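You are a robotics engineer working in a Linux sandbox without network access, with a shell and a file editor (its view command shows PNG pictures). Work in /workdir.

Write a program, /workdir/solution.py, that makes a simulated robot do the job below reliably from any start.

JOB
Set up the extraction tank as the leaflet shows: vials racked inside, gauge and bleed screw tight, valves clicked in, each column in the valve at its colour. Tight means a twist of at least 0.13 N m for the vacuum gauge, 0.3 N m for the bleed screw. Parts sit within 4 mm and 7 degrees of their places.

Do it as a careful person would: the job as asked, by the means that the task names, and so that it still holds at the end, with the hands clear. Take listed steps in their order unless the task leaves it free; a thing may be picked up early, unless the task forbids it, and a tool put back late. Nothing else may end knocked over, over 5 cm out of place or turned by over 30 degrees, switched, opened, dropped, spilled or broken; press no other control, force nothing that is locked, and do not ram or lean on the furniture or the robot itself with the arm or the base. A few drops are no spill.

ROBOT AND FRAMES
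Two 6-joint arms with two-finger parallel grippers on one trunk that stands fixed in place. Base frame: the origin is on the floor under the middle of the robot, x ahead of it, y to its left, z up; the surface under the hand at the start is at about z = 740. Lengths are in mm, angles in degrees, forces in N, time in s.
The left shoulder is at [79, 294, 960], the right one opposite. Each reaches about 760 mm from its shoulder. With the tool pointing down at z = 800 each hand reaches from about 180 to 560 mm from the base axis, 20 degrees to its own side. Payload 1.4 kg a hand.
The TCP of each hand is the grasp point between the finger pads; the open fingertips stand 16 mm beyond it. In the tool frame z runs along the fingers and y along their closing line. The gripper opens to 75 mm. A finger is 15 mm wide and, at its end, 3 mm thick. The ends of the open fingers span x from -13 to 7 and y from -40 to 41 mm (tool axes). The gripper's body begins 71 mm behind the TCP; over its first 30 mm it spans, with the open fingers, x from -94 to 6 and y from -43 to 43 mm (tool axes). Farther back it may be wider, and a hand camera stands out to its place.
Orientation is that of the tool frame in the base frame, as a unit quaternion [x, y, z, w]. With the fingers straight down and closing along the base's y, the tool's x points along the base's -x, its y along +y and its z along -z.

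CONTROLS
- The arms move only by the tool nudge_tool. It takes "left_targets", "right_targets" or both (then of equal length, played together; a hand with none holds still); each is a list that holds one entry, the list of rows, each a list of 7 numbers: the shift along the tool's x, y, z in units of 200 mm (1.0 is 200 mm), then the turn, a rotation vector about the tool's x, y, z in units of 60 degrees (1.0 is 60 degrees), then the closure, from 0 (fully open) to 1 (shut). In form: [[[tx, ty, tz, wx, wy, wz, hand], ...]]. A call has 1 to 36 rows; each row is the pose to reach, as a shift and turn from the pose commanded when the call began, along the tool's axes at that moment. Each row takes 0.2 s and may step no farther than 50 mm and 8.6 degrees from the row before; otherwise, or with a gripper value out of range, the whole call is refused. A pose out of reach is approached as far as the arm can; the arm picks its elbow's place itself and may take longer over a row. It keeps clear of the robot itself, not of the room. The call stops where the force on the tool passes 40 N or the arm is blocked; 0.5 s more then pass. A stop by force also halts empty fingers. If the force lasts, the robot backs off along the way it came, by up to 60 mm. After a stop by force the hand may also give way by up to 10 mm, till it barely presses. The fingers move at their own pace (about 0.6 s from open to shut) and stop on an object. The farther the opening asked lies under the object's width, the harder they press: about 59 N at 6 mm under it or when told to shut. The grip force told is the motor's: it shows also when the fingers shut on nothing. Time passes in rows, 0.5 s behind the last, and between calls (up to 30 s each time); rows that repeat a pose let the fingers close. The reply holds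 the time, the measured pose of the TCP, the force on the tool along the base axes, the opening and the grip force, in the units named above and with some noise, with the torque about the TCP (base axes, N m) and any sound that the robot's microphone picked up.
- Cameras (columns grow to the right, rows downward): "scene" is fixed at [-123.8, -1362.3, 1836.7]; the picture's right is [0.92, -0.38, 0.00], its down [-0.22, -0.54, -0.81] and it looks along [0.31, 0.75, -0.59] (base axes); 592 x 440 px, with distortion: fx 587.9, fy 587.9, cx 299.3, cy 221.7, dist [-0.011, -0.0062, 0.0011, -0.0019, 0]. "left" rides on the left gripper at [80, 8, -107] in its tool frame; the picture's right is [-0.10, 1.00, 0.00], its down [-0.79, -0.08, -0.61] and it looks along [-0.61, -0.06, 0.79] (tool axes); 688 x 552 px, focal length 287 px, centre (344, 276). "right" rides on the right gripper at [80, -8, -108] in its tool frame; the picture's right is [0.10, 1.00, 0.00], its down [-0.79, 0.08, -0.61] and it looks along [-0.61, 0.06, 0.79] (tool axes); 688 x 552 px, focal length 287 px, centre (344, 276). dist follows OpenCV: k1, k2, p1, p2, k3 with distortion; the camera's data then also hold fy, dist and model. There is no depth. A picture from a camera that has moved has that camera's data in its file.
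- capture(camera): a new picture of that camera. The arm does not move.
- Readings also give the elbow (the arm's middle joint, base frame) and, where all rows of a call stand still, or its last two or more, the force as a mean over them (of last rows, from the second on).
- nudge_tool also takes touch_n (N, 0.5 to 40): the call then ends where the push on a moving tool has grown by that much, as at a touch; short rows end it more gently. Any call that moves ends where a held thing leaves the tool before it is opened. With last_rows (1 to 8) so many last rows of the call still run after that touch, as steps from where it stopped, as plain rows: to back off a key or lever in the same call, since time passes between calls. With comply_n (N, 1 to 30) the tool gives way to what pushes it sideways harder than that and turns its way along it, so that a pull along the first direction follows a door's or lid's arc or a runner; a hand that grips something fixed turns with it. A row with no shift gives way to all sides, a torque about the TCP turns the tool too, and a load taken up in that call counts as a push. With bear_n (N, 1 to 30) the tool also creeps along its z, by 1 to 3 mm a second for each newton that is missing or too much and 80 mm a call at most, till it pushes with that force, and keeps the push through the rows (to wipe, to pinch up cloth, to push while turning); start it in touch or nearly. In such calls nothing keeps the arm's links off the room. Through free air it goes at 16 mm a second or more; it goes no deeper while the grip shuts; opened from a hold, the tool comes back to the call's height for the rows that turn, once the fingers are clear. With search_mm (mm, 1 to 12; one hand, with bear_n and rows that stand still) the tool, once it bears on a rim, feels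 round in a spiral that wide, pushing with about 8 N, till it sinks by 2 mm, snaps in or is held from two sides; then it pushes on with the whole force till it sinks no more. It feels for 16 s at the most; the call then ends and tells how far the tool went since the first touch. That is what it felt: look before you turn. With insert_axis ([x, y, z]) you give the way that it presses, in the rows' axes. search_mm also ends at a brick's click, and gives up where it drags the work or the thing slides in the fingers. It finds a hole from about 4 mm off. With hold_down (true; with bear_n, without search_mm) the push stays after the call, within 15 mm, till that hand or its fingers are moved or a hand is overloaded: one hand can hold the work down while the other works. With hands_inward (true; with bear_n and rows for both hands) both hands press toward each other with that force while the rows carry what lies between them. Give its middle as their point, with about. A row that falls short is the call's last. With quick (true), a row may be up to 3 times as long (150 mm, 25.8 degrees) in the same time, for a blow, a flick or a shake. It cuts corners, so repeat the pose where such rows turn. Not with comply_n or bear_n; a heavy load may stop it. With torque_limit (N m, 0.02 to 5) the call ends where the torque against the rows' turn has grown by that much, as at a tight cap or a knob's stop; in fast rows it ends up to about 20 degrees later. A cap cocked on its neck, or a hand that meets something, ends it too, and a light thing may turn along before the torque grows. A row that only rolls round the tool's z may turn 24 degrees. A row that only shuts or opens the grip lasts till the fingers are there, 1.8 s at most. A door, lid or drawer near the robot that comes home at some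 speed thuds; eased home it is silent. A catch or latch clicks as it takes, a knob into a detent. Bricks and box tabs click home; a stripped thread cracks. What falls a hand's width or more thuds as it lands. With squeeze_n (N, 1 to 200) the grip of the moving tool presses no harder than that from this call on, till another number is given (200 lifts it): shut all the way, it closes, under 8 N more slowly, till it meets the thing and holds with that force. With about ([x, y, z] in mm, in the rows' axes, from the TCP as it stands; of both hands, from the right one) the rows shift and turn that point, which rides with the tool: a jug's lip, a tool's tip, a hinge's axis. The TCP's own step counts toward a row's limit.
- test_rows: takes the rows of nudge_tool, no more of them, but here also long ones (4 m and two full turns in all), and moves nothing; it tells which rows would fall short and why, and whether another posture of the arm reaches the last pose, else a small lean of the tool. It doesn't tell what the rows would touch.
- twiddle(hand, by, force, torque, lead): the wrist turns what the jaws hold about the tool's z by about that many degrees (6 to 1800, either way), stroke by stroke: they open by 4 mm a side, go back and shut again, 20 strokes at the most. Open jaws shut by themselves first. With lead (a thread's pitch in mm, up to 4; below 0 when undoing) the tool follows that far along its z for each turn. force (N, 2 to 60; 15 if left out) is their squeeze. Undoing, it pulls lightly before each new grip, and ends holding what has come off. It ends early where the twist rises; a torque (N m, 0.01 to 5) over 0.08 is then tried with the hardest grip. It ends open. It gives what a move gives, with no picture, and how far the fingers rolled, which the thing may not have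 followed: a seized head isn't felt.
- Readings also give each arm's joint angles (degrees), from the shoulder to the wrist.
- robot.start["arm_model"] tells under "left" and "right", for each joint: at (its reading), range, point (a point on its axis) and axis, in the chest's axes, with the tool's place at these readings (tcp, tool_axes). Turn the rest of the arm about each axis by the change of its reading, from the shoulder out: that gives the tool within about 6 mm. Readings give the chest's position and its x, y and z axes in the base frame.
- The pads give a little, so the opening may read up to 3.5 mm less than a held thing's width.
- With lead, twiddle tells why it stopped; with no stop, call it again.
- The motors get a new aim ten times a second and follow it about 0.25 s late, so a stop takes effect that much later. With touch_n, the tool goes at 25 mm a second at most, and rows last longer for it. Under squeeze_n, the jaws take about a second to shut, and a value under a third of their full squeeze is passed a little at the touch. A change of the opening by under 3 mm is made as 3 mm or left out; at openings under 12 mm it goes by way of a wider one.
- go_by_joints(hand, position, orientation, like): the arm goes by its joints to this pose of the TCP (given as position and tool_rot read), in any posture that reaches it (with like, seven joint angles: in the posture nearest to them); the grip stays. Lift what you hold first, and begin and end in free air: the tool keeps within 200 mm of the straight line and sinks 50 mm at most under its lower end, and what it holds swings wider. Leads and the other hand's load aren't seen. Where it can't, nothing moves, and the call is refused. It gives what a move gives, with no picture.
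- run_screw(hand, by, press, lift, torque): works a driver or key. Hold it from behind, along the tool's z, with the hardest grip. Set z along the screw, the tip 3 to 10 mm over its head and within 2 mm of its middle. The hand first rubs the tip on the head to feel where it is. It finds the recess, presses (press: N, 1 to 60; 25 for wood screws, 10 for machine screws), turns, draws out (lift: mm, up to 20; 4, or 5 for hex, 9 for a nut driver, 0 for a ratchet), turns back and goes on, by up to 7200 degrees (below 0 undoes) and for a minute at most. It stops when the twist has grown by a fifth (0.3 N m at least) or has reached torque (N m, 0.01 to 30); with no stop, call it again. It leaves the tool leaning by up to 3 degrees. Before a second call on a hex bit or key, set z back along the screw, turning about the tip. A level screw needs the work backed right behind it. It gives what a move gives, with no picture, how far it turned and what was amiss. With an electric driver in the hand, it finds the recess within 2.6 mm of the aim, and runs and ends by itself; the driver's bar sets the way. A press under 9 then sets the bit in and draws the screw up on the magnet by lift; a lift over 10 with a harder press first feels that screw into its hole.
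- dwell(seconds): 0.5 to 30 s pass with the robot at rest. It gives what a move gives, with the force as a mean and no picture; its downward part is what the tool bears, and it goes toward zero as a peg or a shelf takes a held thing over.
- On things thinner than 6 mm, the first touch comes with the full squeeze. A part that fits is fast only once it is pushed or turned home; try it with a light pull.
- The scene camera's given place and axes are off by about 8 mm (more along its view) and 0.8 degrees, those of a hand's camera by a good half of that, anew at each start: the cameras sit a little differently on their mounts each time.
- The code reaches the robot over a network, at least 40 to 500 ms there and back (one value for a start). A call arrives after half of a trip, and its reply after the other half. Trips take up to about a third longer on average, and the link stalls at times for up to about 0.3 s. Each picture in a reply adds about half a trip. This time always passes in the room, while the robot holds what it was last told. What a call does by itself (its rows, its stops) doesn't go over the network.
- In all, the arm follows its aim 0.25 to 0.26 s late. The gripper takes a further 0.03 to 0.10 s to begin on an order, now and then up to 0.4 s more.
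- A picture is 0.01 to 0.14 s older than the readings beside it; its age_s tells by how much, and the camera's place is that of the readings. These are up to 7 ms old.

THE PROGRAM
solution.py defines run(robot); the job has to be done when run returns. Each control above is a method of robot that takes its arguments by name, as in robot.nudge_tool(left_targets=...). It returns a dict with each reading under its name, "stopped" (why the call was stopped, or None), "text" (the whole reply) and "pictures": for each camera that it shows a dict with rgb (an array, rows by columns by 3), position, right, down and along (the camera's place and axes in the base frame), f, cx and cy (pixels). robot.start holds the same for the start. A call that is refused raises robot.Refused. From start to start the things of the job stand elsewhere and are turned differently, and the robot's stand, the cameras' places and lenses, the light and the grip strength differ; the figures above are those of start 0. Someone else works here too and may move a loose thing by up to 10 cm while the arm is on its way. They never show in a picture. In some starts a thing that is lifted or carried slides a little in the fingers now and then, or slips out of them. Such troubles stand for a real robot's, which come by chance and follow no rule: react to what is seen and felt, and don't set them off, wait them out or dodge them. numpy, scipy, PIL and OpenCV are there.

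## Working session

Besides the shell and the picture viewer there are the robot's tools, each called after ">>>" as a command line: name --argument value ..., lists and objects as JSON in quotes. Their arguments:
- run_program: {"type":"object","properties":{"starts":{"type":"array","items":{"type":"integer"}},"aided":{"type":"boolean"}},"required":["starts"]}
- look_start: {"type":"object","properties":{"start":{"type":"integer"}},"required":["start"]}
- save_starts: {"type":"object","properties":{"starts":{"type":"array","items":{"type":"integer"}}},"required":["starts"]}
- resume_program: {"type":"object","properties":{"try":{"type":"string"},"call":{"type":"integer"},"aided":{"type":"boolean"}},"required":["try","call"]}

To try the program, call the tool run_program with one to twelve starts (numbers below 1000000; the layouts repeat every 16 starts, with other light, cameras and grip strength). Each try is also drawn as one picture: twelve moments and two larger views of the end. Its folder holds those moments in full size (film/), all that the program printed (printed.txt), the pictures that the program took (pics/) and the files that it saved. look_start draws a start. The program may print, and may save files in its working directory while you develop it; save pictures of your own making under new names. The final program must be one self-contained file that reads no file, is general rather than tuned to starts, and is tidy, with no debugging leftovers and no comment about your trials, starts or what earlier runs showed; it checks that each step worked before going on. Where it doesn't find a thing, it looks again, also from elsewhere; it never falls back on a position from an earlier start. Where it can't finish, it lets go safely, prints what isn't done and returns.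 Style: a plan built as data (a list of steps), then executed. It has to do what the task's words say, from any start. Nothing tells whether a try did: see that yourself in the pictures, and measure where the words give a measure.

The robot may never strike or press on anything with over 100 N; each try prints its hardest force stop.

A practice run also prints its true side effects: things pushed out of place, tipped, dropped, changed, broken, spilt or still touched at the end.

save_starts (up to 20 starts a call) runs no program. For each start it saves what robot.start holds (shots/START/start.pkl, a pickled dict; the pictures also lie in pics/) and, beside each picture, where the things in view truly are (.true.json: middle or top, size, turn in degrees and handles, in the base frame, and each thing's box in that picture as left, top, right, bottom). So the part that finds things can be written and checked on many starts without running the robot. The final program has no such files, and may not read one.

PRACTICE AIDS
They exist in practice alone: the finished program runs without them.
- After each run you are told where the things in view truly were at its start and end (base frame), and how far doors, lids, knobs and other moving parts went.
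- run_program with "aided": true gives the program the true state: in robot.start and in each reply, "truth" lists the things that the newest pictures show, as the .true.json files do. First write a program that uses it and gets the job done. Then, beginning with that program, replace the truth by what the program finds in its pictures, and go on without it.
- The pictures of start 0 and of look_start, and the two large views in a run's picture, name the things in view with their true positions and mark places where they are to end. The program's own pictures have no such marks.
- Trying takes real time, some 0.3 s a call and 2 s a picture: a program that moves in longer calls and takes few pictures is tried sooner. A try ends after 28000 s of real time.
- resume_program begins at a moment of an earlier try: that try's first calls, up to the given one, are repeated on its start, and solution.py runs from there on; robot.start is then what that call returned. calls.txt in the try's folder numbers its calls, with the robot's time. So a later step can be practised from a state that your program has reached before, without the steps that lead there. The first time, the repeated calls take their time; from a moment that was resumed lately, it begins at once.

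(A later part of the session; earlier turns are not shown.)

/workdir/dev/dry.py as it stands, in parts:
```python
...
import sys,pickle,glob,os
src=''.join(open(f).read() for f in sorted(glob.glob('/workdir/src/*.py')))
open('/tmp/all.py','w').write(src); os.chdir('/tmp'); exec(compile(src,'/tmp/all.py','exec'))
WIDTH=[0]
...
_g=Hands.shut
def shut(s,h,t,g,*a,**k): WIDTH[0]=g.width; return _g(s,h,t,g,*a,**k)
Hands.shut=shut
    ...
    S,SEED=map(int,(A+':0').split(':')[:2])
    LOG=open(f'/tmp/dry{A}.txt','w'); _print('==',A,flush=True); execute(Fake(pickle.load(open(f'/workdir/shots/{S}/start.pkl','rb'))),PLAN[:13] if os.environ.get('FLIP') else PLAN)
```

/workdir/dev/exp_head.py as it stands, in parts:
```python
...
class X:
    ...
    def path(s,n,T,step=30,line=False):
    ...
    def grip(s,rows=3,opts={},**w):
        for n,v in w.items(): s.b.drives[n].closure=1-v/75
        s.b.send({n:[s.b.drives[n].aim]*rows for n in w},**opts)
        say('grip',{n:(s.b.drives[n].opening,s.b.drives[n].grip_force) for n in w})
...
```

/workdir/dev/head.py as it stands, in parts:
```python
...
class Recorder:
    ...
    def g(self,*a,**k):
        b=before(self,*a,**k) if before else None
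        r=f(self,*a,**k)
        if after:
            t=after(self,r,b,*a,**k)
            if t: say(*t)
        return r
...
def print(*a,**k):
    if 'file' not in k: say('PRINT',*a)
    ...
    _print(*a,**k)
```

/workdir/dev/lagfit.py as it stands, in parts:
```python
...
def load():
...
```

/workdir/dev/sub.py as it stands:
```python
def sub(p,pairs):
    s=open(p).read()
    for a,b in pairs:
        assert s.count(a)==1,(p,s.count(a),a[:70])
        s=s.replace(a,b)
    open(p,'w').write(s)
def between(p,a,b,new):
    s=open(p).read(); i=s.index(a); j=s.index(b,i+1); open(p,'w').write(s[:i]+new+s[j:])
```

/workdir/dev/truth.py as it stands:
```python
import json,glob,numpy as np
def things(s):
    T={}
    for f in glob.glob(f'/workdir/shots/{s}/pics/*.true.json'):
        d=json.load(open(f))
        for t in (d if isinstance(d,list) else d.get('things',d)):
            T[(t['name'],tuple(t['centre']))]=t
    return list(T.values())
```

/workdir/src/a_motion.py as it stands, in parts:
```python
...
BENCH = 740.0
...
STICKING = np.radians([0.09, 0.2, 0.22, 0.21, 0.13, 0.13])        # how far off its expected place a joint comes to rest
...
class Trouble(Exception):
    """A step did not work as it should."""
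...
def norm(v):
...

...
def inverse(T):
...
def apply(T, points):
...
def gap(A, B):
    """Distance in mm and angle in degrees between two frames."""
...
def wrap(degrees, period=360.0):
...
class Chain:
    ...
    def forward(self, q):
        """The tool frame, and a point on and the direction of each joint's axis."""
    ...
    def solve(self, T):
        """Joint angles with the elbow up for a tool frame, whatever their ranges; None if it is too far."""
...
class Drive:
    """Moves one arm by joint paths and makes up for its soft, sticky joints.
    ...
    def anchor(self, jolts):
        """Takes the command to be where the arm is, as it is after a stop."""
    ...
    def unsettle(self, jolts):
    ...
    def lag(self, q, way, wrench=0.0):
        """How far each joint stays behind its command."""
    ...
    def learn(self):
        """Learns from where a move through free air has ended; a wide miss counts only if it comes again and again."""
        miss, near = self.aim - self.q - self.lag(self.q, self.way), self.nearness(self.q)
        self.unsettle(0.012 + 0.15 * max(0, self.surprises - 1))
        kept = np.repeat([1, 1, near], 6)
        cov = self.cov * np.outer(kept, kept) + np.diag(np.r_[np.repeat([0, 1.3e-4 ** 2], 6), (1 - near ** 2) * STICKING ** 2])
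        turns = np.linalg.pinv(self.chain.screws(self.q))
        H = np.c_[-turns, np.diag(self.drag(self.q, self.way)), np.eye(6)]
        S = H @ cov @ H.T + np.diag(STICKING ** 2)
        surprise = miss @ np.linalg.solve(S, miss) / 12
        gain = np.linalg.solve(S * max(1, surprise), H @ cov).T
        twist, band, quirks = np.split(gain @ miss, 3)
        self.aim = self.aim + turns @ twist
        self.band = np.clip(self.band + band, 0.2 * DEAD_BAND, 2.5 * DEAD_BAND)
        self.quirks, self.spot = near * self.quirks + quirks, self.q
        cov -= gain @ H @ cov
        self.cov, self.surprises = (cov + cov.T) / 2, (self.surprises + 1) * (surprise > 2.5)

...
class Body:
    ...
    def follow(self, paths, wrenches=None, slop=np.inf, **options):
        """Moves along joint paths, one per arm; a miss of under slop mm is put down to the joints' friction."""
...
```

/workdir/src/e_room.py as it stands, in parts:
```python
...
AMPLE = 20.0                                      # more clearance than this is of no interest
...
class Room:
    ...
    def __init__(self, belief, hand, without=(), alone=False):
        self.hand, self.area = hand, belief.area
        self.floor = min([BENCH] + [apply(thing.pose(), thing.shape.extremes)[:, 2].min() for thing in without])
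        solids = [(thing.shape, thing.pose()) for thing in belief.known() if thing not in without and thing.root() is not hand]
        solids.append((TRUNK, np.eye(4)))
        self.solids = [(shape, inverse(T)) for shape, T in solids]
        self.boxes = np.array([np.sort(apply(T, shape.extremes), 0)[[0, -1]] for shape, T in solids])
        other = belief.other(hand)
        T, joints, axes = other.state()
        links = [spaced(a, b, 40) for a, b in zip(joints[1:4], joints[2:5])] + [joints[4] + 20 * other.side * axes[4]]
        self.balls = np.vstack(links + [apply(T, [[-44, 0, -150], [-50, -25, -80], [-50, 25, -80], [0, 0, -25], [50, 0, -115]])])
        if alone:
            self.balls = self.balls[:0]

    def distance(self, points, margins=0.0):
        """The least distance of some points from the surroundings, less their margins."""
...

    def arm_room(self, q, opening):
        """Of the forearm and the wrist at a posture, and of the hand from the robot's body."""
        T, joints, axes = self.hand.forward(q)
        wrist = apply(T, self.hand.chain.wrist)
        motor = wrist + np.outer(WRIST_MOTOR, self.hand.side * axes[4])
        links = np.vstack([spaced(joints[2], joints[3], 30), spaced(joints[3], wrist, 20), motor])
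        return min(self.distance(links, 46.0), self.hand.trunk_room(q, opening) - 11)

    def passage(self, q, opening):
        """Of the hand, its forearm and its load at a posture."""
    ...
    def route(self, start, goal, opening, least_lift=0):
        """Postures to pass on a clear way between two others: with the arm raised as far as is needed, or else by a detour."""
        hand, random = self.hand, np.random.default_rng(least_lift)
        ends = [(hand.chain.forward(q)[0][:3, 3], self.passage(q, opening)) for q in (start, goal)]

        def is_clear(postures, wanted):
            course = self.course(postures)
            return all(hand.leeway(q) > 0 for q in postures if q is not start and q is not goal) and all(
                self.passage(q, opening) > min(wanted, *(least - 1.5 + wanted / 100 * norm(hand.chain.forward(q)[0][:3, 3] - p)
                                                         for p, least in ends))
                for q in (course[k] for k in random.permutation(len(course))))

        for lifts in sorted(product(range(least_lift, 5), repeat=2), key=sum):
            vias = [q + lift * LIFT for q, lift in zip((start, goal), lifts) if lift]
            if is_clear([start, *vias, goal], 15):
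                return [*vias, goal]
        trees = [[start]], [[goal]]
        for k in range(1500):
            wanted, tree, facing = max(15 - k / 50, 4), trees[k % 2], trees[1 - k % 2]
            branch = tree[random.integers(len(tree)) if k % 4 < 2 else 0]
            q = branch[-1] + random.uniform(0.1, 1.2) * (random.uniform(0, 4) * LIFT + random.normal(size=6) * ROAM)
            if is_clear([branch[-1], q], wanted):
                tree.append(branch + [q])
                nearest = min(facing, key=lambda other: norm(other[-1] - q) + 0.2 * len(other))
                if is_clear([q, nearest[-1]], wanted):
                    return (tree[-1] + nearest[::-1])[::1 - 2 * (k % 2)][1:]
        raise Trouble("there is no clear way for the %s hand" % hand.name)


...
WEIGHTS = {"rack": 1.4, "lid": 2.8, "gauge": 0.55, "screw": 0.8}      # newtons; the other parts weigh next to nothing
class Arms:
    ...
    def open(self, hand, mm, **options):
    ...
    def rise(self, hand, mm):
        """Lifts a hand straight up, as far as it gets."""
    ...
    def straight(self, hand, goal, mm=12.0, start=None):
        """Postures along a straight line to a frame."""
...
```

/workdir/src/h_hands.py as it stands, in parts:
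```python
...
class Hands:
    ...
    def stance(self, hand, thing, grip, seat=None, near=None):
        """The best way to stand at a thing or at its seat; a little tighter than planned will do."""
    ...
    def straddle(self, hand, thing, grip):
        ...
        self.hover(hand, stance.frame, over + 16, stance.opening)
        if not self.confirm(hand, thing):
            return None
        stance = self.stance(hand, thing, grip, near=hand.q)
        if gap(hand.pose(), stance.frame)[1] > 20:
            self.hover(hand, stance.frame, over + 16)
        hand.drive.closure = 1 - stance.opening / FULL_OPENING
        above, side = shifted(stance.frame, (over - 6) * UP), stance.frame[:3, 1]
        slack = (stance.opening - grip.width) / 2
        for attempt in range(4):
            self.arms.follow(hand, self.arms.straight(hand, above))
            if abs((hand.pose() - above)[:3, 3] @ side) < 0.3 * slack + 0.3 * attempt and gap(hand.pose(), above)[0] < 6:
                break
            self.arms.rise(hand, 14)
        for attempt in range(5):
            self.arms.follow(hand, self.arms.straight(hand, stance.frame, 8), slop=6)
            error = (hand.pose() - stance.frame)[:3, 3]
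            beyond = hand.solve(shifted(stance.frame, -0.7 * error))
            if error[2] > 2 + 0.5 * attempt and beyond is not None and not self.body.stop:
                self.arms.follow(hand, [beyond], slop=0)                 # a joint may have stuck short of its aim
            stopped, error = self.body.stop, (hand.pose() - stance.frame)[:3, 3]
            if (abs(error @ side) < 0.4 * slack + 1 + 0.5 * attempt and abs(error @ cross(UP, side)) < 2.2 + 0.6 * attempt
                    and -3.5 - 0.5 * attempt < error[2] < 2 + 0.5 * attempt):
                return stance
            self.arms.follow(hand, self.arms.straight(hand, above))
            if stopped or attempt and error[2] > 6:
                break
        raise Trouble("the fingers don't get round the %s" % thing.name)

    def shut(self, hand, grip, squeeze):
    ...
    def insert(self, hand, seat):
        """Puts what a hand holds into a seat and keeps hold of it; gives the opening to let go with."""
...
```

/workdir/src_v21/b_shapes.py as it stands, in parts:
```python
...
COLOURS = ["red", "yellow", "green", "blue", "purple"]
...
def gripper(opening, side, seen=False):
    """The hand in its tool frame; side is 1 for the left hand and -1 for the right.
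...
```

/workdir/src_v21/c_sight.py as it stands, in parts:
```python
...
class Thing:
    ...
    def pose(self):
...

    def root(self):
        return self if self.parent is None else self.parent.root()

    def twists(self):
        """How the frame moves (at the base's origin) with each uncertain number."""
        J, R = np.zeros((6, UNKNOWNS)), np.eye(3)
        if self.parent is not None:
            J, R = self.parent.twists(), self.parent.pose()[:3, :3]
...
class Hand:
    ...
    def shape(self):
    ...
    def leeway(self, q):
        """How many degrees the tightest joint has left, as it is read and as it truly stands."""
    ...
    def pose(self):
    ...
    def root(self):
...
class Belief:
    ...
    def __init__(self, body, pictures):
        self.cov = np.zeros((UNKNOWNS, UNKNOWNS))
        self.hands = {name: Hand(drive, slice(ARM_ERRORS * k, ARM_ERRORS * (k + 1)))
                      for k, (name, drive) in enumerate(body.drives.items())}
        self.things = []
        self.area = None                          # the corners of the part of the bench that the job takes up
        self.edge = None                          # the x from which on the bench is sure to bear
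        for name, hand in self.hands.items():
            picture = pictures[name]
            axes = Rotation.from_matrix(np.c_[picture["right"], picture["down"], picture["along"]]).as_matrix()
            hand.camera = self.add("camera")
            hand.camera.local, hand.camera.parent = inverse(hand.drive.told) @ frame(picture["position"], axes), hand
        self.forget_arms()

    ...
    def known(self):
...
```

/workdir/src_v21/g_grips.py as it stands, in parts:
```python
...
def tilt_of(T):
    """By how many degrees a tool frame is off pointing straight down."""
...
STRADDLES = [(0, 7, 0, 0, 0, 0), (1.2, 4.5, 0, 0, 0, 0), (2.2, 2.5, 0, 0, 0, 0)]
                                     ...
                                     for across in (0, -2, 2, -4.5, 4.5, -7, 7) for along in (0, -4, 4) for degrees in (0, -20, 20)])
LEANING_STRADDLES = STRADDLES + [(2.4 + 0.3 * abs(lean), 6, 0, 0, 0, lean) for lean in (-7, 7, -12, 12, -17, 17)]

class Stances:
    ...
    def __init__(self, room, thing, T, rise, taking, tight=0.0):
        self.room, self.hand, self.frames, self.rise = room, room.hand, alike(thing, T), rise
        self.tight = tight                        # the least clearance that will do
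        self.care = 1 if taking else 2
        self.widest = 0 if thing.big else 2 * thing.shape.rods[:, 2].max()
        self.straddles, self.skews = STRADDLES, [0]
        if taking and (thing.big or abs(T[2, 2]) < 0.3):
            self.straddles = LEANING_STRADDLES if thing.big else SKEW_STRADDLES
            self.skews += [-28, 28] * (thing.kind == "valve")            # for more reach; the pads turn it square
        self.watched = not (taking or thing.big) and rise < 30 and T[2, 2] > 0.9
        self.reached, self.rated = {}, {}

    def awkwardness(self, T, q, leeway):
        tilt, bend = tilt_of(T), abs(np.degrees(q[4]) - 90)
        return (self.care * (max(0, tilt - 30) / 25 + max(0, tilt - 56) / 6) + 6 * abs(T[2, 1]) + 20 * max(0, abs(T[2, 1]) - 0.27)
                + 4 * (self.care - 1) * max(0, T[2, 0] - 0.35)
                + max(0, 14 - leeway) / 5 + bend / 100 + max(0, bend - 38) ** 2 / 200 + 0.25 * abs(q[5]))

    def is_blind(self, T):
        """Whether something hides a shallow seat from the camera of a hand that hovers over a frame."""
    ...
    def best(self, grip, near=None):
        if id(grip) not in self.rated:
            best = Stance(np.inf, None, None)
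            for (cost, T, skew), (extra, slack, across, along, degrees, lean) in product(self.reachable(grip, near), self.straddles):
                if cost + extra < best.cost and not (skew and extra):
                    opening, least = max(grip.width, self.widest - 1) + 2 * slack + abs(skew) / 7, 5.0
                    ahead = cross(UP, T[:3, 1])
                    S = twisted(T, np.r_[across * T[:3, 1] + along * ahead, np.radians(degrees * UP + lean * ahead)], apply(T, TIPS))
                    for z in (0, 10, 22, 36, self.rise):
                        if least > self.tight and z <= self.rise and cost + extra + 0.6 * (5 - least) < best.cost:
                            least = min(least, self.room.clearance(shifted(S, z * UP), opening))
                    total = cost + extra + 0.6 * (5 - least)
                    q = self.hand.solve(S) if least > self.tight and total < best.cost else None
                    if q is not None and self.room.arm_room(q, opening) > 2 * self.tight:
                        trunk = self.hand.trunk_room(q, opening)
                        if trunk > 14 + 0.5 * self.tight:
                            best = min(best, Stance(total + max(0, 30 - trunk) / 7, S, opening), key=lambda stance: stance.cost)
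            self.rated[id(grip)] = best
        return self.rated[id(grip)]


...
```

```bash
cd /workdir/dev; export OPENBLAS_NUM_THREADS=1; cat > lag127.py <<'EOF'
import sys; sys.path.insert(0,'/workdir/dev')
from rep import *
np.set_printoptions(precision=1,suppress=True,linewidth=200)
D=pickle.load(open('/tmp/lag.pkl','rb')); R=[]
for run,n,ch,m0,seq in D:
    start,_=pickle.load(open(f'/workdir/runs/{run}/calls.pkl','rb')); d=Drive(n,start); since=0
    for s in seq:
        if s['kind'] in('stop','else'):
            d.motors=d.q=s['motors']; d.anchor(1 if s['kind']=='stop' else .12); since=0 if s['kind']=='stop' else since; continue
        a=ch.solve(ch.forward(d.aim)[0]@s['inc']); bad=a is None
        d.aim=s['aim'] if bad else s['q']+wrap(a-s['q'],2*np.pi); d.q=s['q']; d.way=s['way']; d.load=WEIGHTS.get(s['held'],0)
        m=d.aim-d.q-d.lag(d.q,d.way); bend=np.degrees(d.q[2]-ch.low[2])
        if run=='021_start127' and n=='left' and 770<s['k']<835: print(s['k'],s['kind'],bad,'bend %.1f aimbend %.1f'%(bend,np.degrees(d.aim[2]-ch.low[2])),'way',s['way'],'miss',np.degrees(m),s['J'][:3]@m,'old',s['old'],s['held'])
        if s['kind']=='short': d.unsettle(.7); since=0; continue
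        if s['kind']!='free' or bad or np.abs(d.aim-d.q).max()>.5: continue
        since+=1; d.learn()
        if since>1: R.append((bend,norm(s['J'][:3]@m),norm(s['old']),*np.degrees(m)))
R=np.array(R)
for a,b in((0,15),(15,20),(20,25),(25,30),(30,40),(40,55),(55,80),(80,110),(110,180)):
    m=(R[:,0]>=a)&(R[:,0]<b)
    if m.any(): print(a,b,m.sum(),np.percentile(R[m,1],[50,90]),np.percentile(R[m,2],[50,90]),(np.percentile(np.abs(R[m,3:]),68,axis=0)*10))
EOF
python lag127.py
```

```text
772 free False bend 50.9 aimbend 50.5 way [-1. -1. -1.  1. -1. -1.] miss [-0.1 -0.6  0.1  1.5  1.5  0.7] [-0.1  5.   7.4] old [-5.4  7.3 -7.9] valve
775 other False bend 20.1 aimbend 18.3 way [-1.  1.  1. -1. -1. -1.] miss [ 0.1  1.  -2.1  1.5  1.2  0.4] [0.5 0.3 4.2] old [ 1.8 -0.8 12. ] valve
776 other False bend 18.9 aimbend 18.1 way [ 1.  1.  1. -1. -1. -1.] miss [ 0.1  0.5 -1.1  0.3  1.   0.5] [-0.1 -1.   3.4] old [ 2.3  0.3 12.8] valve
777 other False bend 19.3 aimbend 18.0 way [ 1.  1.  1. -1. -1. -1.] miss [ 0.1  0.6 -1.6  0.4  0.9  0.5] [ 0.6 -1.5  5.3] old [ 1.6  0.7 10.8] valve
778 other False bend 20.2 aimbend 17.9 way [ 1.  1.  1. -1. -1. -1.] miss [ 0.1  0.6 -2.6  1.3  0.9  0.5] [ 0.8 -2.2  9.1] old [1.4 1.2 6.9] valve
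779 other False bend 20.3 aimbend 17.8 way [ 1.  1.  1. -1. -1. -1.] miss [ 0.1  0.5 -2.8  2.1  0.7  0.5] [ 0.2 -1.3  9.9] old [1.9 0.2 6. ] valve
780 other False bend 23.2 aimbend 18.9 way [ 1.  1.  1. -1. -1.  1.] miss [-0.   0.7 -4.6  3.3  0.7  0.7] [ 1.9 -2.6 16.5] old [ 0.4  1.1 -0.6] valve
781 other False bend 21.9 aimbend 18.6 way [ 1.  1. -1.  1. -1.  1.] miss [ 0.   1.  -2.7  1.5  0.1  0.4] [ 0.8 -2.   3.9] old [ 0.4  3.  11.4] valve
782 other False bend 21.0 aimbend 19.8 way [ 1.  1. -1.  1. -1.  1.] miss [-0.   1.6 -0.7  1.2 -2.3  0.3] [ -2.2   1.2 -18.4] old [-2.   2.6 -3. ] valve
783 other False bend 19.9 aimbend 17.1 way [ 1.  1. -1.  1. -1.  1.] miss [-0.  -0.  -2.2  1.1  0.7  0.2] [ 1.8 -2.1 12.4] old [-0.7  2.8  2.7] valve
784 free False bend 17.4 aimbend 13.2 way [ 1. -1. -1.  1. -1.  1.] miss [-0.   1.8 -3.6  1.7  1.   0.1] [ 1.8 -1.6  3. ] old [-1.   2.9  2.9] valve
790 other False bend 14.7 aimbend 10.1 way [ 1.  1.  1. -1. -1. -1.] miss [ 0.1  2.2 -4.8  2.8 -0.3  0.2] [-0.4 -3.   0.7] old [ 3.5 -1.8 12.3] valve
791 other False bend 15.4 aimbend 9.9 way [ 1.  1.  1. -1. -1. -1.] miss [ 0.1  2.  -5.8  3.4 -0.   0.6] [ 0.1 -3.5  7.5] old [ 3.1 -1.5  5.4] valve
792 other False bend 10.7 aimbend 9.7 way [ 1.  1.  1. -1. -1.  1.] miss [ 0.1  0.5 -1.2  0.4 -0.   0.1] [-0.7 -1.6  0.6] old [ 3.6 -3.1 12.3] valve
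793 free False bend 16.5 aimbend 9.5 way [ 1.  1.  1. -1. -1.  1.] miss [ 0.1  1.9 -7.2  4.2 -0.   0.2] [ 1.2 -5.4 15.1] old [ 2.1 -0.4 -2.4] valve
794 other False bend 9.1 aimbend 4.9 way [ 1.  1.  1. -1. -1.  1.] miss [ 0.2  2.3 -4.5  2.7  0.   0.2] [-1.3 -1.6 -1.5] old [ 2.3 -3.1 15.9] valve
795 other True bend 3.9 aimbend 13.3 way [ 1. -1.  1. -1. -1.  1.] miss [-0.7 -2.   9.1 -4.9 -0.1 -0.6] [  4.7   6.  -23.9] old [ 1.8 -3.9 27.8] valve
796 other False bend 3.3 aimbend 6.5 way [ 1. -1.  1. -1. -1.  1.] miss [-0.7  0.7  2.9 -0.8 -0.5 -0.4] [  4.1   6.9 -22.4] old [ -3.6  -2.5 -11.2] valve
797 other False bend 2.3 aimbend 4.4 way [ 1. -1.  1. -1. -1.  1.] miss [-0.7 -0.5  1.9 -0.7  0.5 -0.5] [ 5.8  5.5 -2.8] old [ 0.1 -2.1  6.6] valve
798 other False bend 4.4 aimbend 4.0 way [ 1. -1.  1. -1. -1.  1.] miss [-0.7  1.4 -0.7  0.9 -0.5 -0.4] [  4.3   5.6 -11.7] old [ -5.1  -0.6 -21.6] valve
799 other False bend 4.7 aimbend 5.0 way [ 1. -1.  1. -1. -1.  1.] miss [-0.7 -0.2  0.1 -0.3  0.5 -0.5] [6.4 3.6 2.9] old [-0.6 -0.4  0.7] valve
800 other False bend 4.4 aimbend 6.3 way [ 1. -1.  1. -1. -1.  1.] miss [-0.7  1.6  1.6 -0.4 -0.6 -0.4] [  3.2   7.  -25.2] old [-5.3 -1.4 -7.3] valve
801 other False bend 3.9 aimbend 4.4 way [ 1. -1.  1. -1. -1.  1.] miss [-0.7  0.6  0.2 -0.5  0.5 -0.5] [ 6.3  3.7 -5.3] old [-0.6 -0.9  8.9] valve
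804 other False bend 12.1 aimbend 16.2 way [-1.  1.  1. -1.  1. -1.] miss [-0.5 -1.8  3.8 -2.3 -0.2 -0.1] [ 3.5  4.1 -1.4] old [ 2.1 -1.6 11.7] valve
805 other False bend 13.2 aimbend 16.0 way [ 1.  1.  1. -1.  1.  1.] miss [-0.7 -1.8  2.6 -1.6 -0.3 -0.4] [5.2 3.8 4.2] old [ 0.3 -1.5  6. ] valve
806 free False bend 14.9 aimbend 15.9 way [ 1.  1.  1. -1.  1.  1.] miss [-0.7 -1.6  0.9 -0.9 -0.3 -0.4] [ 5.9  1.9 10.5] old [-0.5  0.3 -0.4] valve
807 other False bend 15.9 aimbend 16.7 way [ 1.  1.  1. -1.  1.  1.] miss [-0.2 -0.   0.6 -0.2 -0.4 -0.2] [ 1.   1.7 -3.8] old [ 1.  -1.2  8.3] valve
808 other False bend 17.6 aimbend 17.4 way [ 1.  1.  1. -1.  1.  1.] miss [-0.2  1.8 -0.4  1.6 -4.7 -0.1] [ -3.1   2.  -28.9] old [-0.5  1.1 -3.4] valve
809 other False bend 16.7 aimbend 17.9 way [ 1.  1.  1. -1.  1.  1.] miss [-0.2 -0.5  1.  -0.8 -0.8 -0.3] [ 1.3  0.6 -1.6] old [ 0.7 -0.   6. ] valve
810 free False bend 13.7 aimbend 14.4 way [ 1. -1. -1.  1.  1.  1.] miss [-0.2  0.8  1.4 -1.1 -0.1 -0.1] [  1.2   2.3 -13.7] old [-0.4  0.6  7. ] valve
813 free False bend 16.6 aimbend 16.6 way [-1.  1.  1. -1. -1. -1.] miss [-0.3 -0.2 -0.2 -0.1 -0.  -0.2] [2.4 0.7 2.7] old [-0.7 -0.3  2.1] valve
814 free False bend 13.8 aimbend 16.1 way [-1.  1.  1. -1. -1. -1.] miss [-0.  -0.9  2.  -1.  -0.1 -0.1] [-0.3  1.2 -1.3] old [ 1.  -1.   2.1] valve
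815 free False bend 17.9 aimbend 17.8 way [ 1.  1.  1. -1. -1. -1.] miss [ 0.   0.  -0.3  1.   0.2  0.5] [-0.7  1.6  1.3] old [ 0.4 -0.5 -2.2] valve
816 other False bend 18.6 aimbend 19.1 way [ 1.  1.  1. -1. -1.  1.] miss [-0.   0.5  0.3 -0.1 -0.6 -0. ] [-0.6  0.8 -8. ] old [0.2 0.1 8.6] valve
817 other False bend 20.7 aimbend 20.0 way [ 1.  1.  1. -1. -1.  1.] miss [ 0.   2.4 -0.9  2.6 -4.5  0.1] [ -5.4   2.  -32.2] old [-0.7  1.7 -4. ] valve
818 other False bend 21.7 aimbend 21.0 way [ 1.  1.  1. -1. -1.  1.] miss [-0.1  0.3 -0.9  1.6 -0.9  0.2] [-0.3  1.1 -1.2] old [-0.1 -0.2  1.8] valve
819 other False bend 21.6 aimbend 24.7 way [ 1.  1.  1. -1. -1.  1.] miss [-0.   3.7  2.8  2.1 -9.   0. ] [-11.9   8.3 -75.2] old [-1.4 -0.7 -5.2] valve
820 other False bend 22.3 aimbend 21.8 way [ 1.  1.  1. -1. -1.  1.] miss [-0.   0.1 -0.7  1.5 -1.3  0.2] [-1.2  0.6 -2.5] old [0.7 0.2 3. ] valve
821 other False bend 21.4 aimbend 26.3 way [ 1.  1.  1. -1. -1.  1.] miss [ -0.1   5.1   4.6   2.4 -14.   -0.1] [ -16.7   11.7 -111.5] old [-2.  -0.8 -5.4] valve
822 other False bend 18.9 aimbend 21.4 way [ 1.  1.  1. -1. -1.  1.] miss [-0.1 -1.1  2.3 -0.7 -1.6 -0.2] [-1.2  1.3 -4.8] old [ 0.7 -0.8  5.1] valve
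824 other False bend 16.3 aimbend 18.4 way [ 1.  1.  1. -1. -1.  1.] miss [ 0.  -0.9  2.  -1.2  0.1 -0.1] [-0.6  0.5 -0.1] old [ 0.1 -0.2  0.4] None
826 free False bend 1.8 aimbend 5.3 way [ 1. -1. -1.  1. -1. -1.] miss [ 0.   1.1  4.  -1.5  0.1  0.3] [ -1.1   3.1 -29.6] old [ 1.  -3.6 20.9] None
829 free False bend 97.9 aimbend 98.6 way [-1.  1.  1. -1. -1.  1.] miss [ 0.7 -0.6  0.5  0.3  0.9  0.5] [-2.4 -2.5  0.5] old [-18.7 -11.2 -30.5] None
0 15 14 [ 5.7 13.4] [ 6.6 10.8] [ 1.5 13.8 19.8 12.3  1.   1.2]
15 20 25 [3.3 5.1] [ 4.4 10.4] [ 1.4  6.2 12.7  8.3  1.7  1.7]
20 25 50 [2.4 4.8] [ 3.9 11.6] [0.9 4.5 8.  6.  2.2 1.4]
25 30 123 [2.7 5.4] [4.4 9. ] [1.  4.  6.9 4.5 1.3 1.4]
30 40 226 [2.3 5.2] [3.7 8.7] [1.  3.3 5.4 4.6 1.4 1.5]
40 55 356 [2.  4.4] [3.2 7.9] [1.  2.7 4.3 3.7 1.5 1.4]
55 80 972 [1.6 3.7] [2.5 6.8] [1.  2.3 3.4 2.8 1.5 1.6]
80 110 1228 [1.4 2.8] [2.4 7.1] [1.2 1.9 2.8 2.6 1.6 1.8]
110 180 335 [1.3 2.7] [2.3 6. ] [1.4 1.8 2.4 2.9 1.9 1.6]
```

```bash
cd /workdir/dev; export OPENBLAS_NUM_THREADS=1; cp ../src/a_motion.py /tmp/a_base.py; sed -i '/if run==.021_start127/d' lag127.py
for v in 0.0 0.5 1.0; do cp /tmp/a_base.py ../src/a_motion.py; sed -i "s/S = H @ cov @ H.T + np.diag(STICKING \*\* 2)/S = H @ cov @ H.T + np.diag(STICKING ** 2) + $v * turns[:, :3] @ turns[:, :3].T/" ../src/a_motion.py; echo == $v; python lag127.py | cut -c1-60; python lageval.py | head -6; done; cp /tmp/a_base.py ../src/a_motion.py
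```

```text
== 0.0
0 15 14 [ 5.7 13.4] [ 6.6 10.8] [ 1.5 13.8 19.8 12.3  1.   1
15 20 25 [3.3 5.1] [ 4.4 10.4] [ 1.4  6.2 12.7  8.3  1.7  1.
20 25 50 [2.4 4.8] [ 3.9 11.6] [0.9 4.5 8.  6.  2.2 1.4]
25 30 123 [2.7 5.4] [4.4 9. ] [1.  4.  6.9 4.5 1.3 1.4]
30 40 226 [2.3 5.2] [3.7 8.7] [1.  3.3 5.4 4.6 1.4 1.5]
40 55 356 [2.  4.4] [3.2 7.9] [1.  2.7 4.3 3.7 1.5 1.4]
55 80 972 [1.6 3.7] [2.5 6.8] [1.  2.3 3.4 2.8 1.5 1.6]
80 110 1228 [1.4 2.8] [2.4 7.1] [1.2 1.9 2.8 2.6 1.6 1.8]
110 180 335 [1.3 2.7] [2.3 6. ] [1.4 1.8 2.4 2.9 1.9 1.6]
long 1374 new [ 1.7  4.   6.4 17.9] old [ 3.4  8.8 18.5 37.5]
short 1161 new [ 1.6  4.   8.7 69.3] old [ 2.8  7.6 12.5 33.5]
fine 947 new [ 1.3  2.8  7.2 16.1] old [1.5 3.7 5.1 6.2]
first 67 new [ 2.2  7.  13.7 14.2] old [ 2.3  6.2 18.9 26.9]
second 51 new [2.4 4.7 7.9 8.5] old [ 3.4  7.7 13.3 18.1]
surprises [3353   29    9    3    1    1]
== 0.5
0 15 14 [ 4.9 10.6] [ 6.6 10.8] [ 2.3 12.5 23.2 17.3  1.2  1
15 20 25 [3.7 5.8] [ 4.4 10.4] [ 1.7  6.7 13.1  7.9  1.8  1.
20 25 50 [2.4 5.1] [ 3.9 11.6] [1.  4.3 7.8 5.  2.2 1.2]
25 30 123 [2.7 5.4] [4.4 9. ] [1.1 3.8 7.3 4.7 1.3 1.5]
30 40 226 [2.3 5.2] [3.7 8.7] [1.  3.3 5.2 4.5 1.4 1.5]
40 55 356 [2.1 4.4] [3.2 7.9] [1.  2.6 4.5 3.6 1.5 1.4]
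55 80 972 [1.6 3.6] [2.5 6.8] [1.1 2.3 3.4 2.8 1.5 1.6]
80 110 1228 [1.4 2.8] [2.4 7.1] [1.3 2.  2.8 2.5 1.6 1.8]
110 180 335 [1.4 2.8] [2.3 6. ] [1.6 1.8 2.4 2.9 1.9 1.6]
long 1374 new [ 1.7  3.9  6.5 18.3] old [ 3.4  8.8 18.5 37.5]
short 1161 new [ 1.6  4.   8.7 69.4] old [ 2.8  7.6 12.5 33.5]
fine 947 new [ 1.4  2.9  7.3 14.7] old [1.5 3.7 5.1 6.2]
first 67 new [ 2.2  6.6 13.9 14.1] old [ 2.3  6.2 18.9 26.9]
second 51 new [2.4 4.7 8.  8.6] old [ 3.4  7.7 13.3 18.1]
surprises [3382    8    2    2    1    1]
== 1.0
0 15 14 [ 4.8 10.6] [ 6.6 10.8] [ 2.3 12.7 23.6 18.1  1.2  1
15 20 25 [3.7 5.7] [ 4.4 10.4] [ 1.7  6.8 13.6  7.2  1.8  1.
20 25 50 [2.4 5.1] [ 3.9 11.6] [1.  4.4 8.  5.  2.1 1.2]
25 30 123 [2.7 5.4] [4.4 9. ] [1.1 3.7 7.4 4.4 1.3 1.5]
30 40 226 [2.3 5.1] [3.7 8.7] [1.  3.6 5.5 4.6 1.4 1.5]
40 55 356 [2.1 4.4] [3.2 7.9] [1.  2.6 4.6 3.7 1.5 1.4]
55 80 972 [1.7 3.6] [2.5 6.8] [1.2 2.3 3.4 2.8 1.5 1.6]
80 110 1228 [1.4 2.8] [2.4 7.1] [1.4 2.  2.8 2.5 1.6 1.8]
110 180 335 [1.4 2.8] [2.3 6. ] [1.6 1.8 2.4 2.9 1.9 1.7]
long 1374 new [ 1.8  3.9  6.6 18.4] old [ 3.4  8.8 18.5 37.5]
short 1161 new [ 1.7  4.1  8.6 69.4] old [ 2.8  7.6 12.5 33.5]
fine 947 new [ 1.4  3.   7.4 14.4] old [1.5 3.7 5.1 6.2]
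first 67 new [ 2.1  6.4 14.  14. ] old [ 2.3  6.2 18.9 26.9]
second 51 new [2.3 4.7 8.1 8.6] old [ 3.4  7.7 13.3 18.1]
surprises [3383    7    2    2    1    1]
```

View /workdir/start0/pics/000_scene.png

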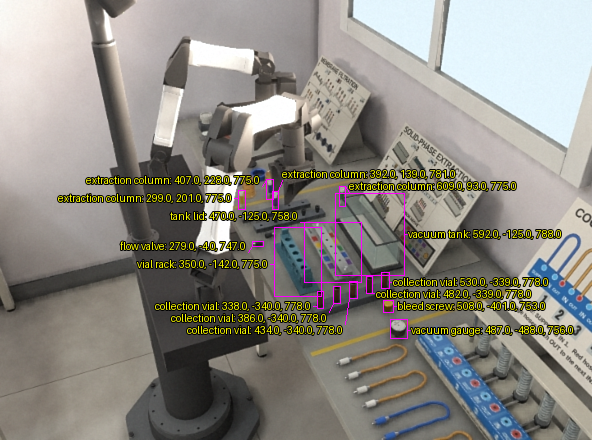

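```bash
cd /workdir; grep -n "HOLDER" src/*.py | head
```

```text
src/d_search.py:42:HOLDERS = {"strip": (5, 14), "tray": (5, 24)}     # the heights of a hole's floor and of its mouth
src/d_search.py:43:HOLDER_OF = {"vial": "tray", "valve": "strip", **dict.fromkeys(COLOURS, "strip")}
src/d_search.py:113:        holders = [thing for thing in self.belief.known() if thing.kind == HOLDER_OF.get(kind)]
src/d_search.py:123:            levels[(np.linalg.norm(poses[:, :2] - hole, axis=1) < 5) & (poses[:, 3] == 0)] = HOLDERS[HOLDER_OF[kind]]
src/d_search.py:188:        if kind in HOLDERS:
src/d_search.py:223:        lengthwise = np.r_[T[:3, 0] * 8 * (kind in HOLDERS), 0, 0, 0]
src/f_eyes.py:418:    area[0, 0] = extent(thing for thing in things if thing.kind not in HOLDERS)[0, 0]
src/g_grips.py:209:        for holder in (other for other in self.others if other.kind == HOLDER_OF.get(thing.kind)):
src/g_grips.py:210:            floor, mouth = HOLDERS[holder.kind]
```

```bash
cd /workdir; cat > /tmp/e3.py <<'EOF'
import sys; sys.path.insert(0,'/workdir/dev')
from sub import sub,between
sub('/workdir/src/a_motion.py',[
('''S = H @ cov @ H.T + np.diag(STICKING ** 2)''','''S = H @ cov @ H.T + np.diag(STICKING ** 2) + 0.4 * turns[:, :3] @ turns[:, :3].T'''),
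])
sub('/workdir/src/c_sight.py',[
('''    def root(self):
        return self if self.parent is None else self.parent.root()
''','''    def root(self):
        return self if self.parent is None else self.parent.root()

    def is_tippy(self):
        """Whether it stands free on a narrow foot."""
        return self.kind in ("vial", *COLOURS) and self.parent is None and self.sunk_to < BENCH + 5 and abs(self.local[2, 2]) > 0.9
'''),
('''        self.edge = None                          # the x from which on the bench is sure to bear
''','''        self.edge = None                          # the x from which on the bench is sure to bear
        self.snags = []                           # tool frames on the way to which a hand was held up
'''),
])
sub('/workdir/src/e_room.py',[
('''        self.hand, self.area = hand, belief.area
''','''        self.hand, self.area, self.edge, self.snags = hand, belief.area, belief.edge, belief.snags
        self.tippy = [(thing.shape, inverse(thing.local)) for thing in belief.known() if thing.is_tippy() and thing not in without]
'''),
('''    def arm_room(self, q, opening):''','''    def hazard(self, T, opening):
        """What it costs that the hand at a frame is near to things that tip over, or low beyond the sides of the job's area."""
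        cloud, (right, left) = apply(T, gripper(round(opening), self.hand.side).cloud), self.area[:, 1]
        cloud = cloud[cloud[:, 2] < BENCH + 85]
        nearest = min([AMPLE] + [shape.distance(apply(into, cloud)).min(initial=AMPLE) for shape, into in self.tippy])
        return 0.3 * (AMPLE - nearest) + 0.25 * np.maximum(cloud[:, 1] - left, right - cloud[:, 1]).max(initial=0)

    def arm_room(self, q, opening):'''),
('''        ends = [(hand.chain.forward(q)[0][:3, 3], self.passage(q, opening)) for q in (start, goal)]

        def is_clear(postures, wanted):
            course = self.course(postures)
            return all(hand.leeway(q) > 0 for q in postures if q is not start and q is not goal) and all(
                self.passage(q, opening) > min(wanted, *(least - 1.5 + wanted / 100 * norm(hand.chain.forward(q)[0][:3, 3] - p)
                                                         for p, least in ends))
                for q in (course[k] for k in random.permutation(len(course))))
''','''        ends = [(hand.chain.forward(q)[0][:3, 3], self.passage(q, opening)) for q in (start, goal)]
        front = min(self.edge + 70, *(p[0] for p, _ in ends)) - 12 if hand.held and not hand.held.big else -np.inf

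        def will_do(q, wanted):
            """A small part is kept over the bench, unless room is scarce."""
            place = hand.chain.forward(q)[0][:3, 3]
            return ((place[0] > front or wanted < 11)
                    and self.passage(q, opening) > min(wanted, *(least - 1.5 + wanted / 100 * norm(place - p) for p, least in ends)))

        def is_clear(postures, wanted):
            course = self.course(postures)
            return (all(hand.leeway(q) > 0 for q in postures if q is not start and q is not goal)
                    and all(will_do(course[k], wanted) for k in random.permutation(len(course))))
'''),
])
sub('/workdir/src/g_grips.py',[
('''LEANING_STRADDLES =''','''WIDE_STRADDLES = [(0, 11, 0, 0, 0, 0), (0.8, 7, 0, 0, 0, 0), (2.2, 4.5, 0, 0, 0, 0), (3.6, 2.5, 0, 0, 0, 0)]
LEANING_STRADDLES ='''),
('''        self.straddles, self.skews = STRADDLES, [0]
''','''        self.straddles, self.skews = WIDE_STRADDLES if taking and thing.is_tippy() else STRADDLES, [0]
'''),
('''    def awkwardness(self, T, q, leeway):
        tilt, bend = tilt_of(T), abs(np.degrees(q[4]) - 90)
        return (self.care * (max(0, tilt - 30) / 25 + max(0, tilt - 56) / 6) + 6 * abs(T[2, 1]) + 20 * max(0, abs(T[2, 1]) - 0.27)
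                + 4 * (self.care - 1) * max(0, T[2, 0] - 0.35)
                + max(0, 14 - leeway) / 5 + bend / 100 + max(0, bend - 38) ** 2 / 200 + 0.25 * abs(q[5]))
''','''    def awkwardness(self, T, q, leeway):
        tilt, bend, elbow = tilt_of(T), abs(np.degrees(q[4]) - 90), np.degrees(q[2] - self.hand.chain.low[2])
        snagging = sum(np.exp(-(((T - S) / [1.2, 1.2, 1.2, 40]) ** 2).sum()) for S in self.room.snags)
        return (self.care * (max(0, tilt - 30) / 25 + max(0, tilt - 56) / 6 + max(0, 30 - elbow) / 7)
                + 6 * abs(T[2, 1]) + 20 * max(0, abs(T[2, 1]) - 0.27) + 4 * (self.care - 1) * max(0, T[2, 0] - 0.35)
                + max(0, 14 - leeway) / 5 + bend / 100 + max(0, bend - 38) ** 2 / 200 + 0.25 * abs(q[5]) + 4 * snagging)
'''),
('''                    total = cost + extra + 0.6 * (5 - least)
                    q = self.hand.solve(S) if least > self.tight and total < best.cost else None
''','''                    total = cost + extra + 0.6 * (5 - least)
                    if least > self.tight and total < best.cost:
                        total += self.room.hazard(S, opening)
                    q = self.hand.solve(S) if least > self.tight and total < best.cost else None
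'''),
])
sub('/workdir/src/h_hands.py',[
('''        slack = (stance.opening - grip.width) / 2
        for attempt in range(4):
            self.arms.follow(hand, self.arms.straight(hand, above))
            if abs((hand.pose() - above)[:3, 3] @ side) < 0.3 * slack + 0.3 * attempt and gap(hand.pose(), above)[0] < 6:
                break
            self.arms.rise(hand, 14)
''','''        slack = min((stance.opening - grip.width) / 2, 9)
        for attempt in range(4):
            self.arms.follow(hand, self.arms.straight(hand, above))
            stopped, error = self.body.stop, (hand.pose() - above)[:3, 3]
            if abs(error @ side) < 0.3 * slack + 0.3 * attempt and norm(error) < 6:
                break
            self.arms.rise(hand, 14)
            if stopped or attempt and error[2] > 10:
                self.belief.snags.append(stance.frame)
                raise Trouble("the hand is held up over the %s" % thing.name)
'''),
('''            if stopped or attempt and error[2] > 6:
                break
''','''            if stopped or attempt and error[2] > 6:
                self.belief.snags.append(stance.frame)
                break
'''),
])
EOF
python /tmp/e3.py; grep -n "sunk_to" src/*.py | cut -c1-170; export OPENBLAS_NUM_THREADS=1; cd dev; for s in 0 9 10 15 2 6; do cp /tmp/dry$s.txt /tmp/olddry$s.txt 2>/dev/null; done; (time python dry.py 0 9 15 > /tmp/d1.log 2>&1 &  time python dry.py 10 2 6 > /tmp/d2.log 2>&1; wait); cat /tmp/d1.log /tmp/d2.log
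```

```text
src/c_sight.py:15:        self.sunk_to = 0.0                        # the height up to which it is in a holder
src/c_sight.py:31:        return self.kind in ("vial", *COLOURS) and self.parent is None and self.sunk_to < BENCH + 5 and abs(self.local[2, 2]) > 0.9
src/c_sight.py:408:        keep &= (owner[1:, :, 0] == 0).any(0) & ((points[:, 2] > self.thing.sunk_to) | self.thing.big)
src/d_search.py:222:        thing.local, thing.sunk_to = T, BENCH + hidden + 1
src/d_search.py:258:                cloud = cloud[cloud[:, 2] > thing.sunk_to]
src/d_search.py:277:    if lowest > max(BENCH + 4, thing.sunk_to):
src/d_search.py:281:    if thing.sunk_to > BENCH + 5:
src/f_eyes.py:299:                thing.sunk_to = mouth
src/f_eyes.py:313:                thing.sunk_to = seen.sunk_to
src/g_grips.py:50:    return max(0.0, thing.sunk_to - thing.pose()[2, 3]) + 28
src/h_hands.py:141:            thing.sunk_to = 0.0
src/h_hands.py:145:            thing.sunk_to = T[2, 3] + seat.depth
src/h_hands.py:294:        thing.sunk_to = 0.0
== 0
Trouble with drawing the tank within reach: 'int' object has no attribute 'width'.
Trouble with drawing the tank within reach: 'int' object has no attribute 'width'.
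Trouble with drawing the tank within reach: 'int' object has no attribute 'width'.
FAILED drawing the tank within reach
clock 0 pics 0 cpu 9
== 9
Trouble with drawing the tank within reach: 'int' object has no attribute 'width'.
Trouble with drawing the tank within reach: 'int' object has no attribute 'width'.
Trouble with drawing the tank within reach: 'int' object has no attribute 'width'.
FAILED drawing the tank within reach
clock 0 pics 0 cpu 17
== 15
Trouble with drawing the tank within reach: 'int' object has no attribute 'width'.
Trouble with drawing the tank within reach: 'int' object has no attribute 'width'.
Trouble with drawing the tank within reach: 'int' object has no attribute 'width'.
FAILED drawing the tank within reach
clock 0 pics 0 cpu 24
== 10
Trouble with drawing the tank within reach: 'int' object has no attribute 'width'.
Trouble with drawing the tank within reach: 'int' object has no attribute 'width'.
Trouble with drawing the tank within reach: 'int' object has no attribute 'width'.
FAILED drawing the tank within reach
clock 0 pics 0 cpu 8
== 2
Trouble with drawing the tank within reach: 'int' object has no attribute 'width'.
Trouble with drawing the tank within reach: 'int' object has no attribute 'width'.
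Trouble with drawing the tank within reach: 'int' object has no attribute 'width'.
FAILED drawing the tank within reach
clock 0 pics 0 cpu 8
== 6
Trouble with drawing the tank within reach: 'int' object has no attribute 'width'.
Trouble with drawing the tank within reach: 'int' object has no attribute 'width'.
Trouble with drawing the tank within reach: 'int' object has no attribute 'width'.
FAILED drawing the tank within reach
clock 0 pics 0 cpu 16
real	0m16.335s
user	0m16.194s
sys	0m0.048s

real	0m24.389s
user	0m24.162s
sys	0m0.052s
```

```bash
cd /workdir/dev; export OPENBLAS_NUM_THREADS=1
python - <<'EOF'
from sub import sub
sub('dry.py',[("def shut(s,h,t,g,*a,**k): WIDTH[0]=g.width; return _g(s,h,t,g,*a,**k)","def shut(s,h,g,*a,**k): WIDTH[0]=g.width; return _g(s,h,g,*a,**k)"),
("glob.glob('/workdir/src/*.py')","glob.glob('/workdir/%s/*.py'%os.environ.get('SRC','src'))"),("f'/tmp/dry{A}.txt'","f'/tmp/{os.environ.get(\"SRC\",\"\")}dry{A}.txt'")])
EOF
(python dry.py 0 9 15 10 > /tmp/d1.log 2>&1 &  SRC=src_v21 python dry.py 0 9 15 10 > /tmp/d2.log 2>&1; wait); cat /tmp/d1.log /tmp/d2.log
```

```text
== 0
clock 0 pics 0 cpu 48
== 9
clock 0 pics 0 cpu 115
== 15
clock 0 pics 0 cpu 163
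== 10
clock 0 pics 0 cpu 227
== 0
clock 0 pics 0 cpu 46
== 9
clock 0 pics 0 cpu 111
== 15
clock 0 pics 0 cpu 161
== 10
clock 0 pics 0 cpu 222
```

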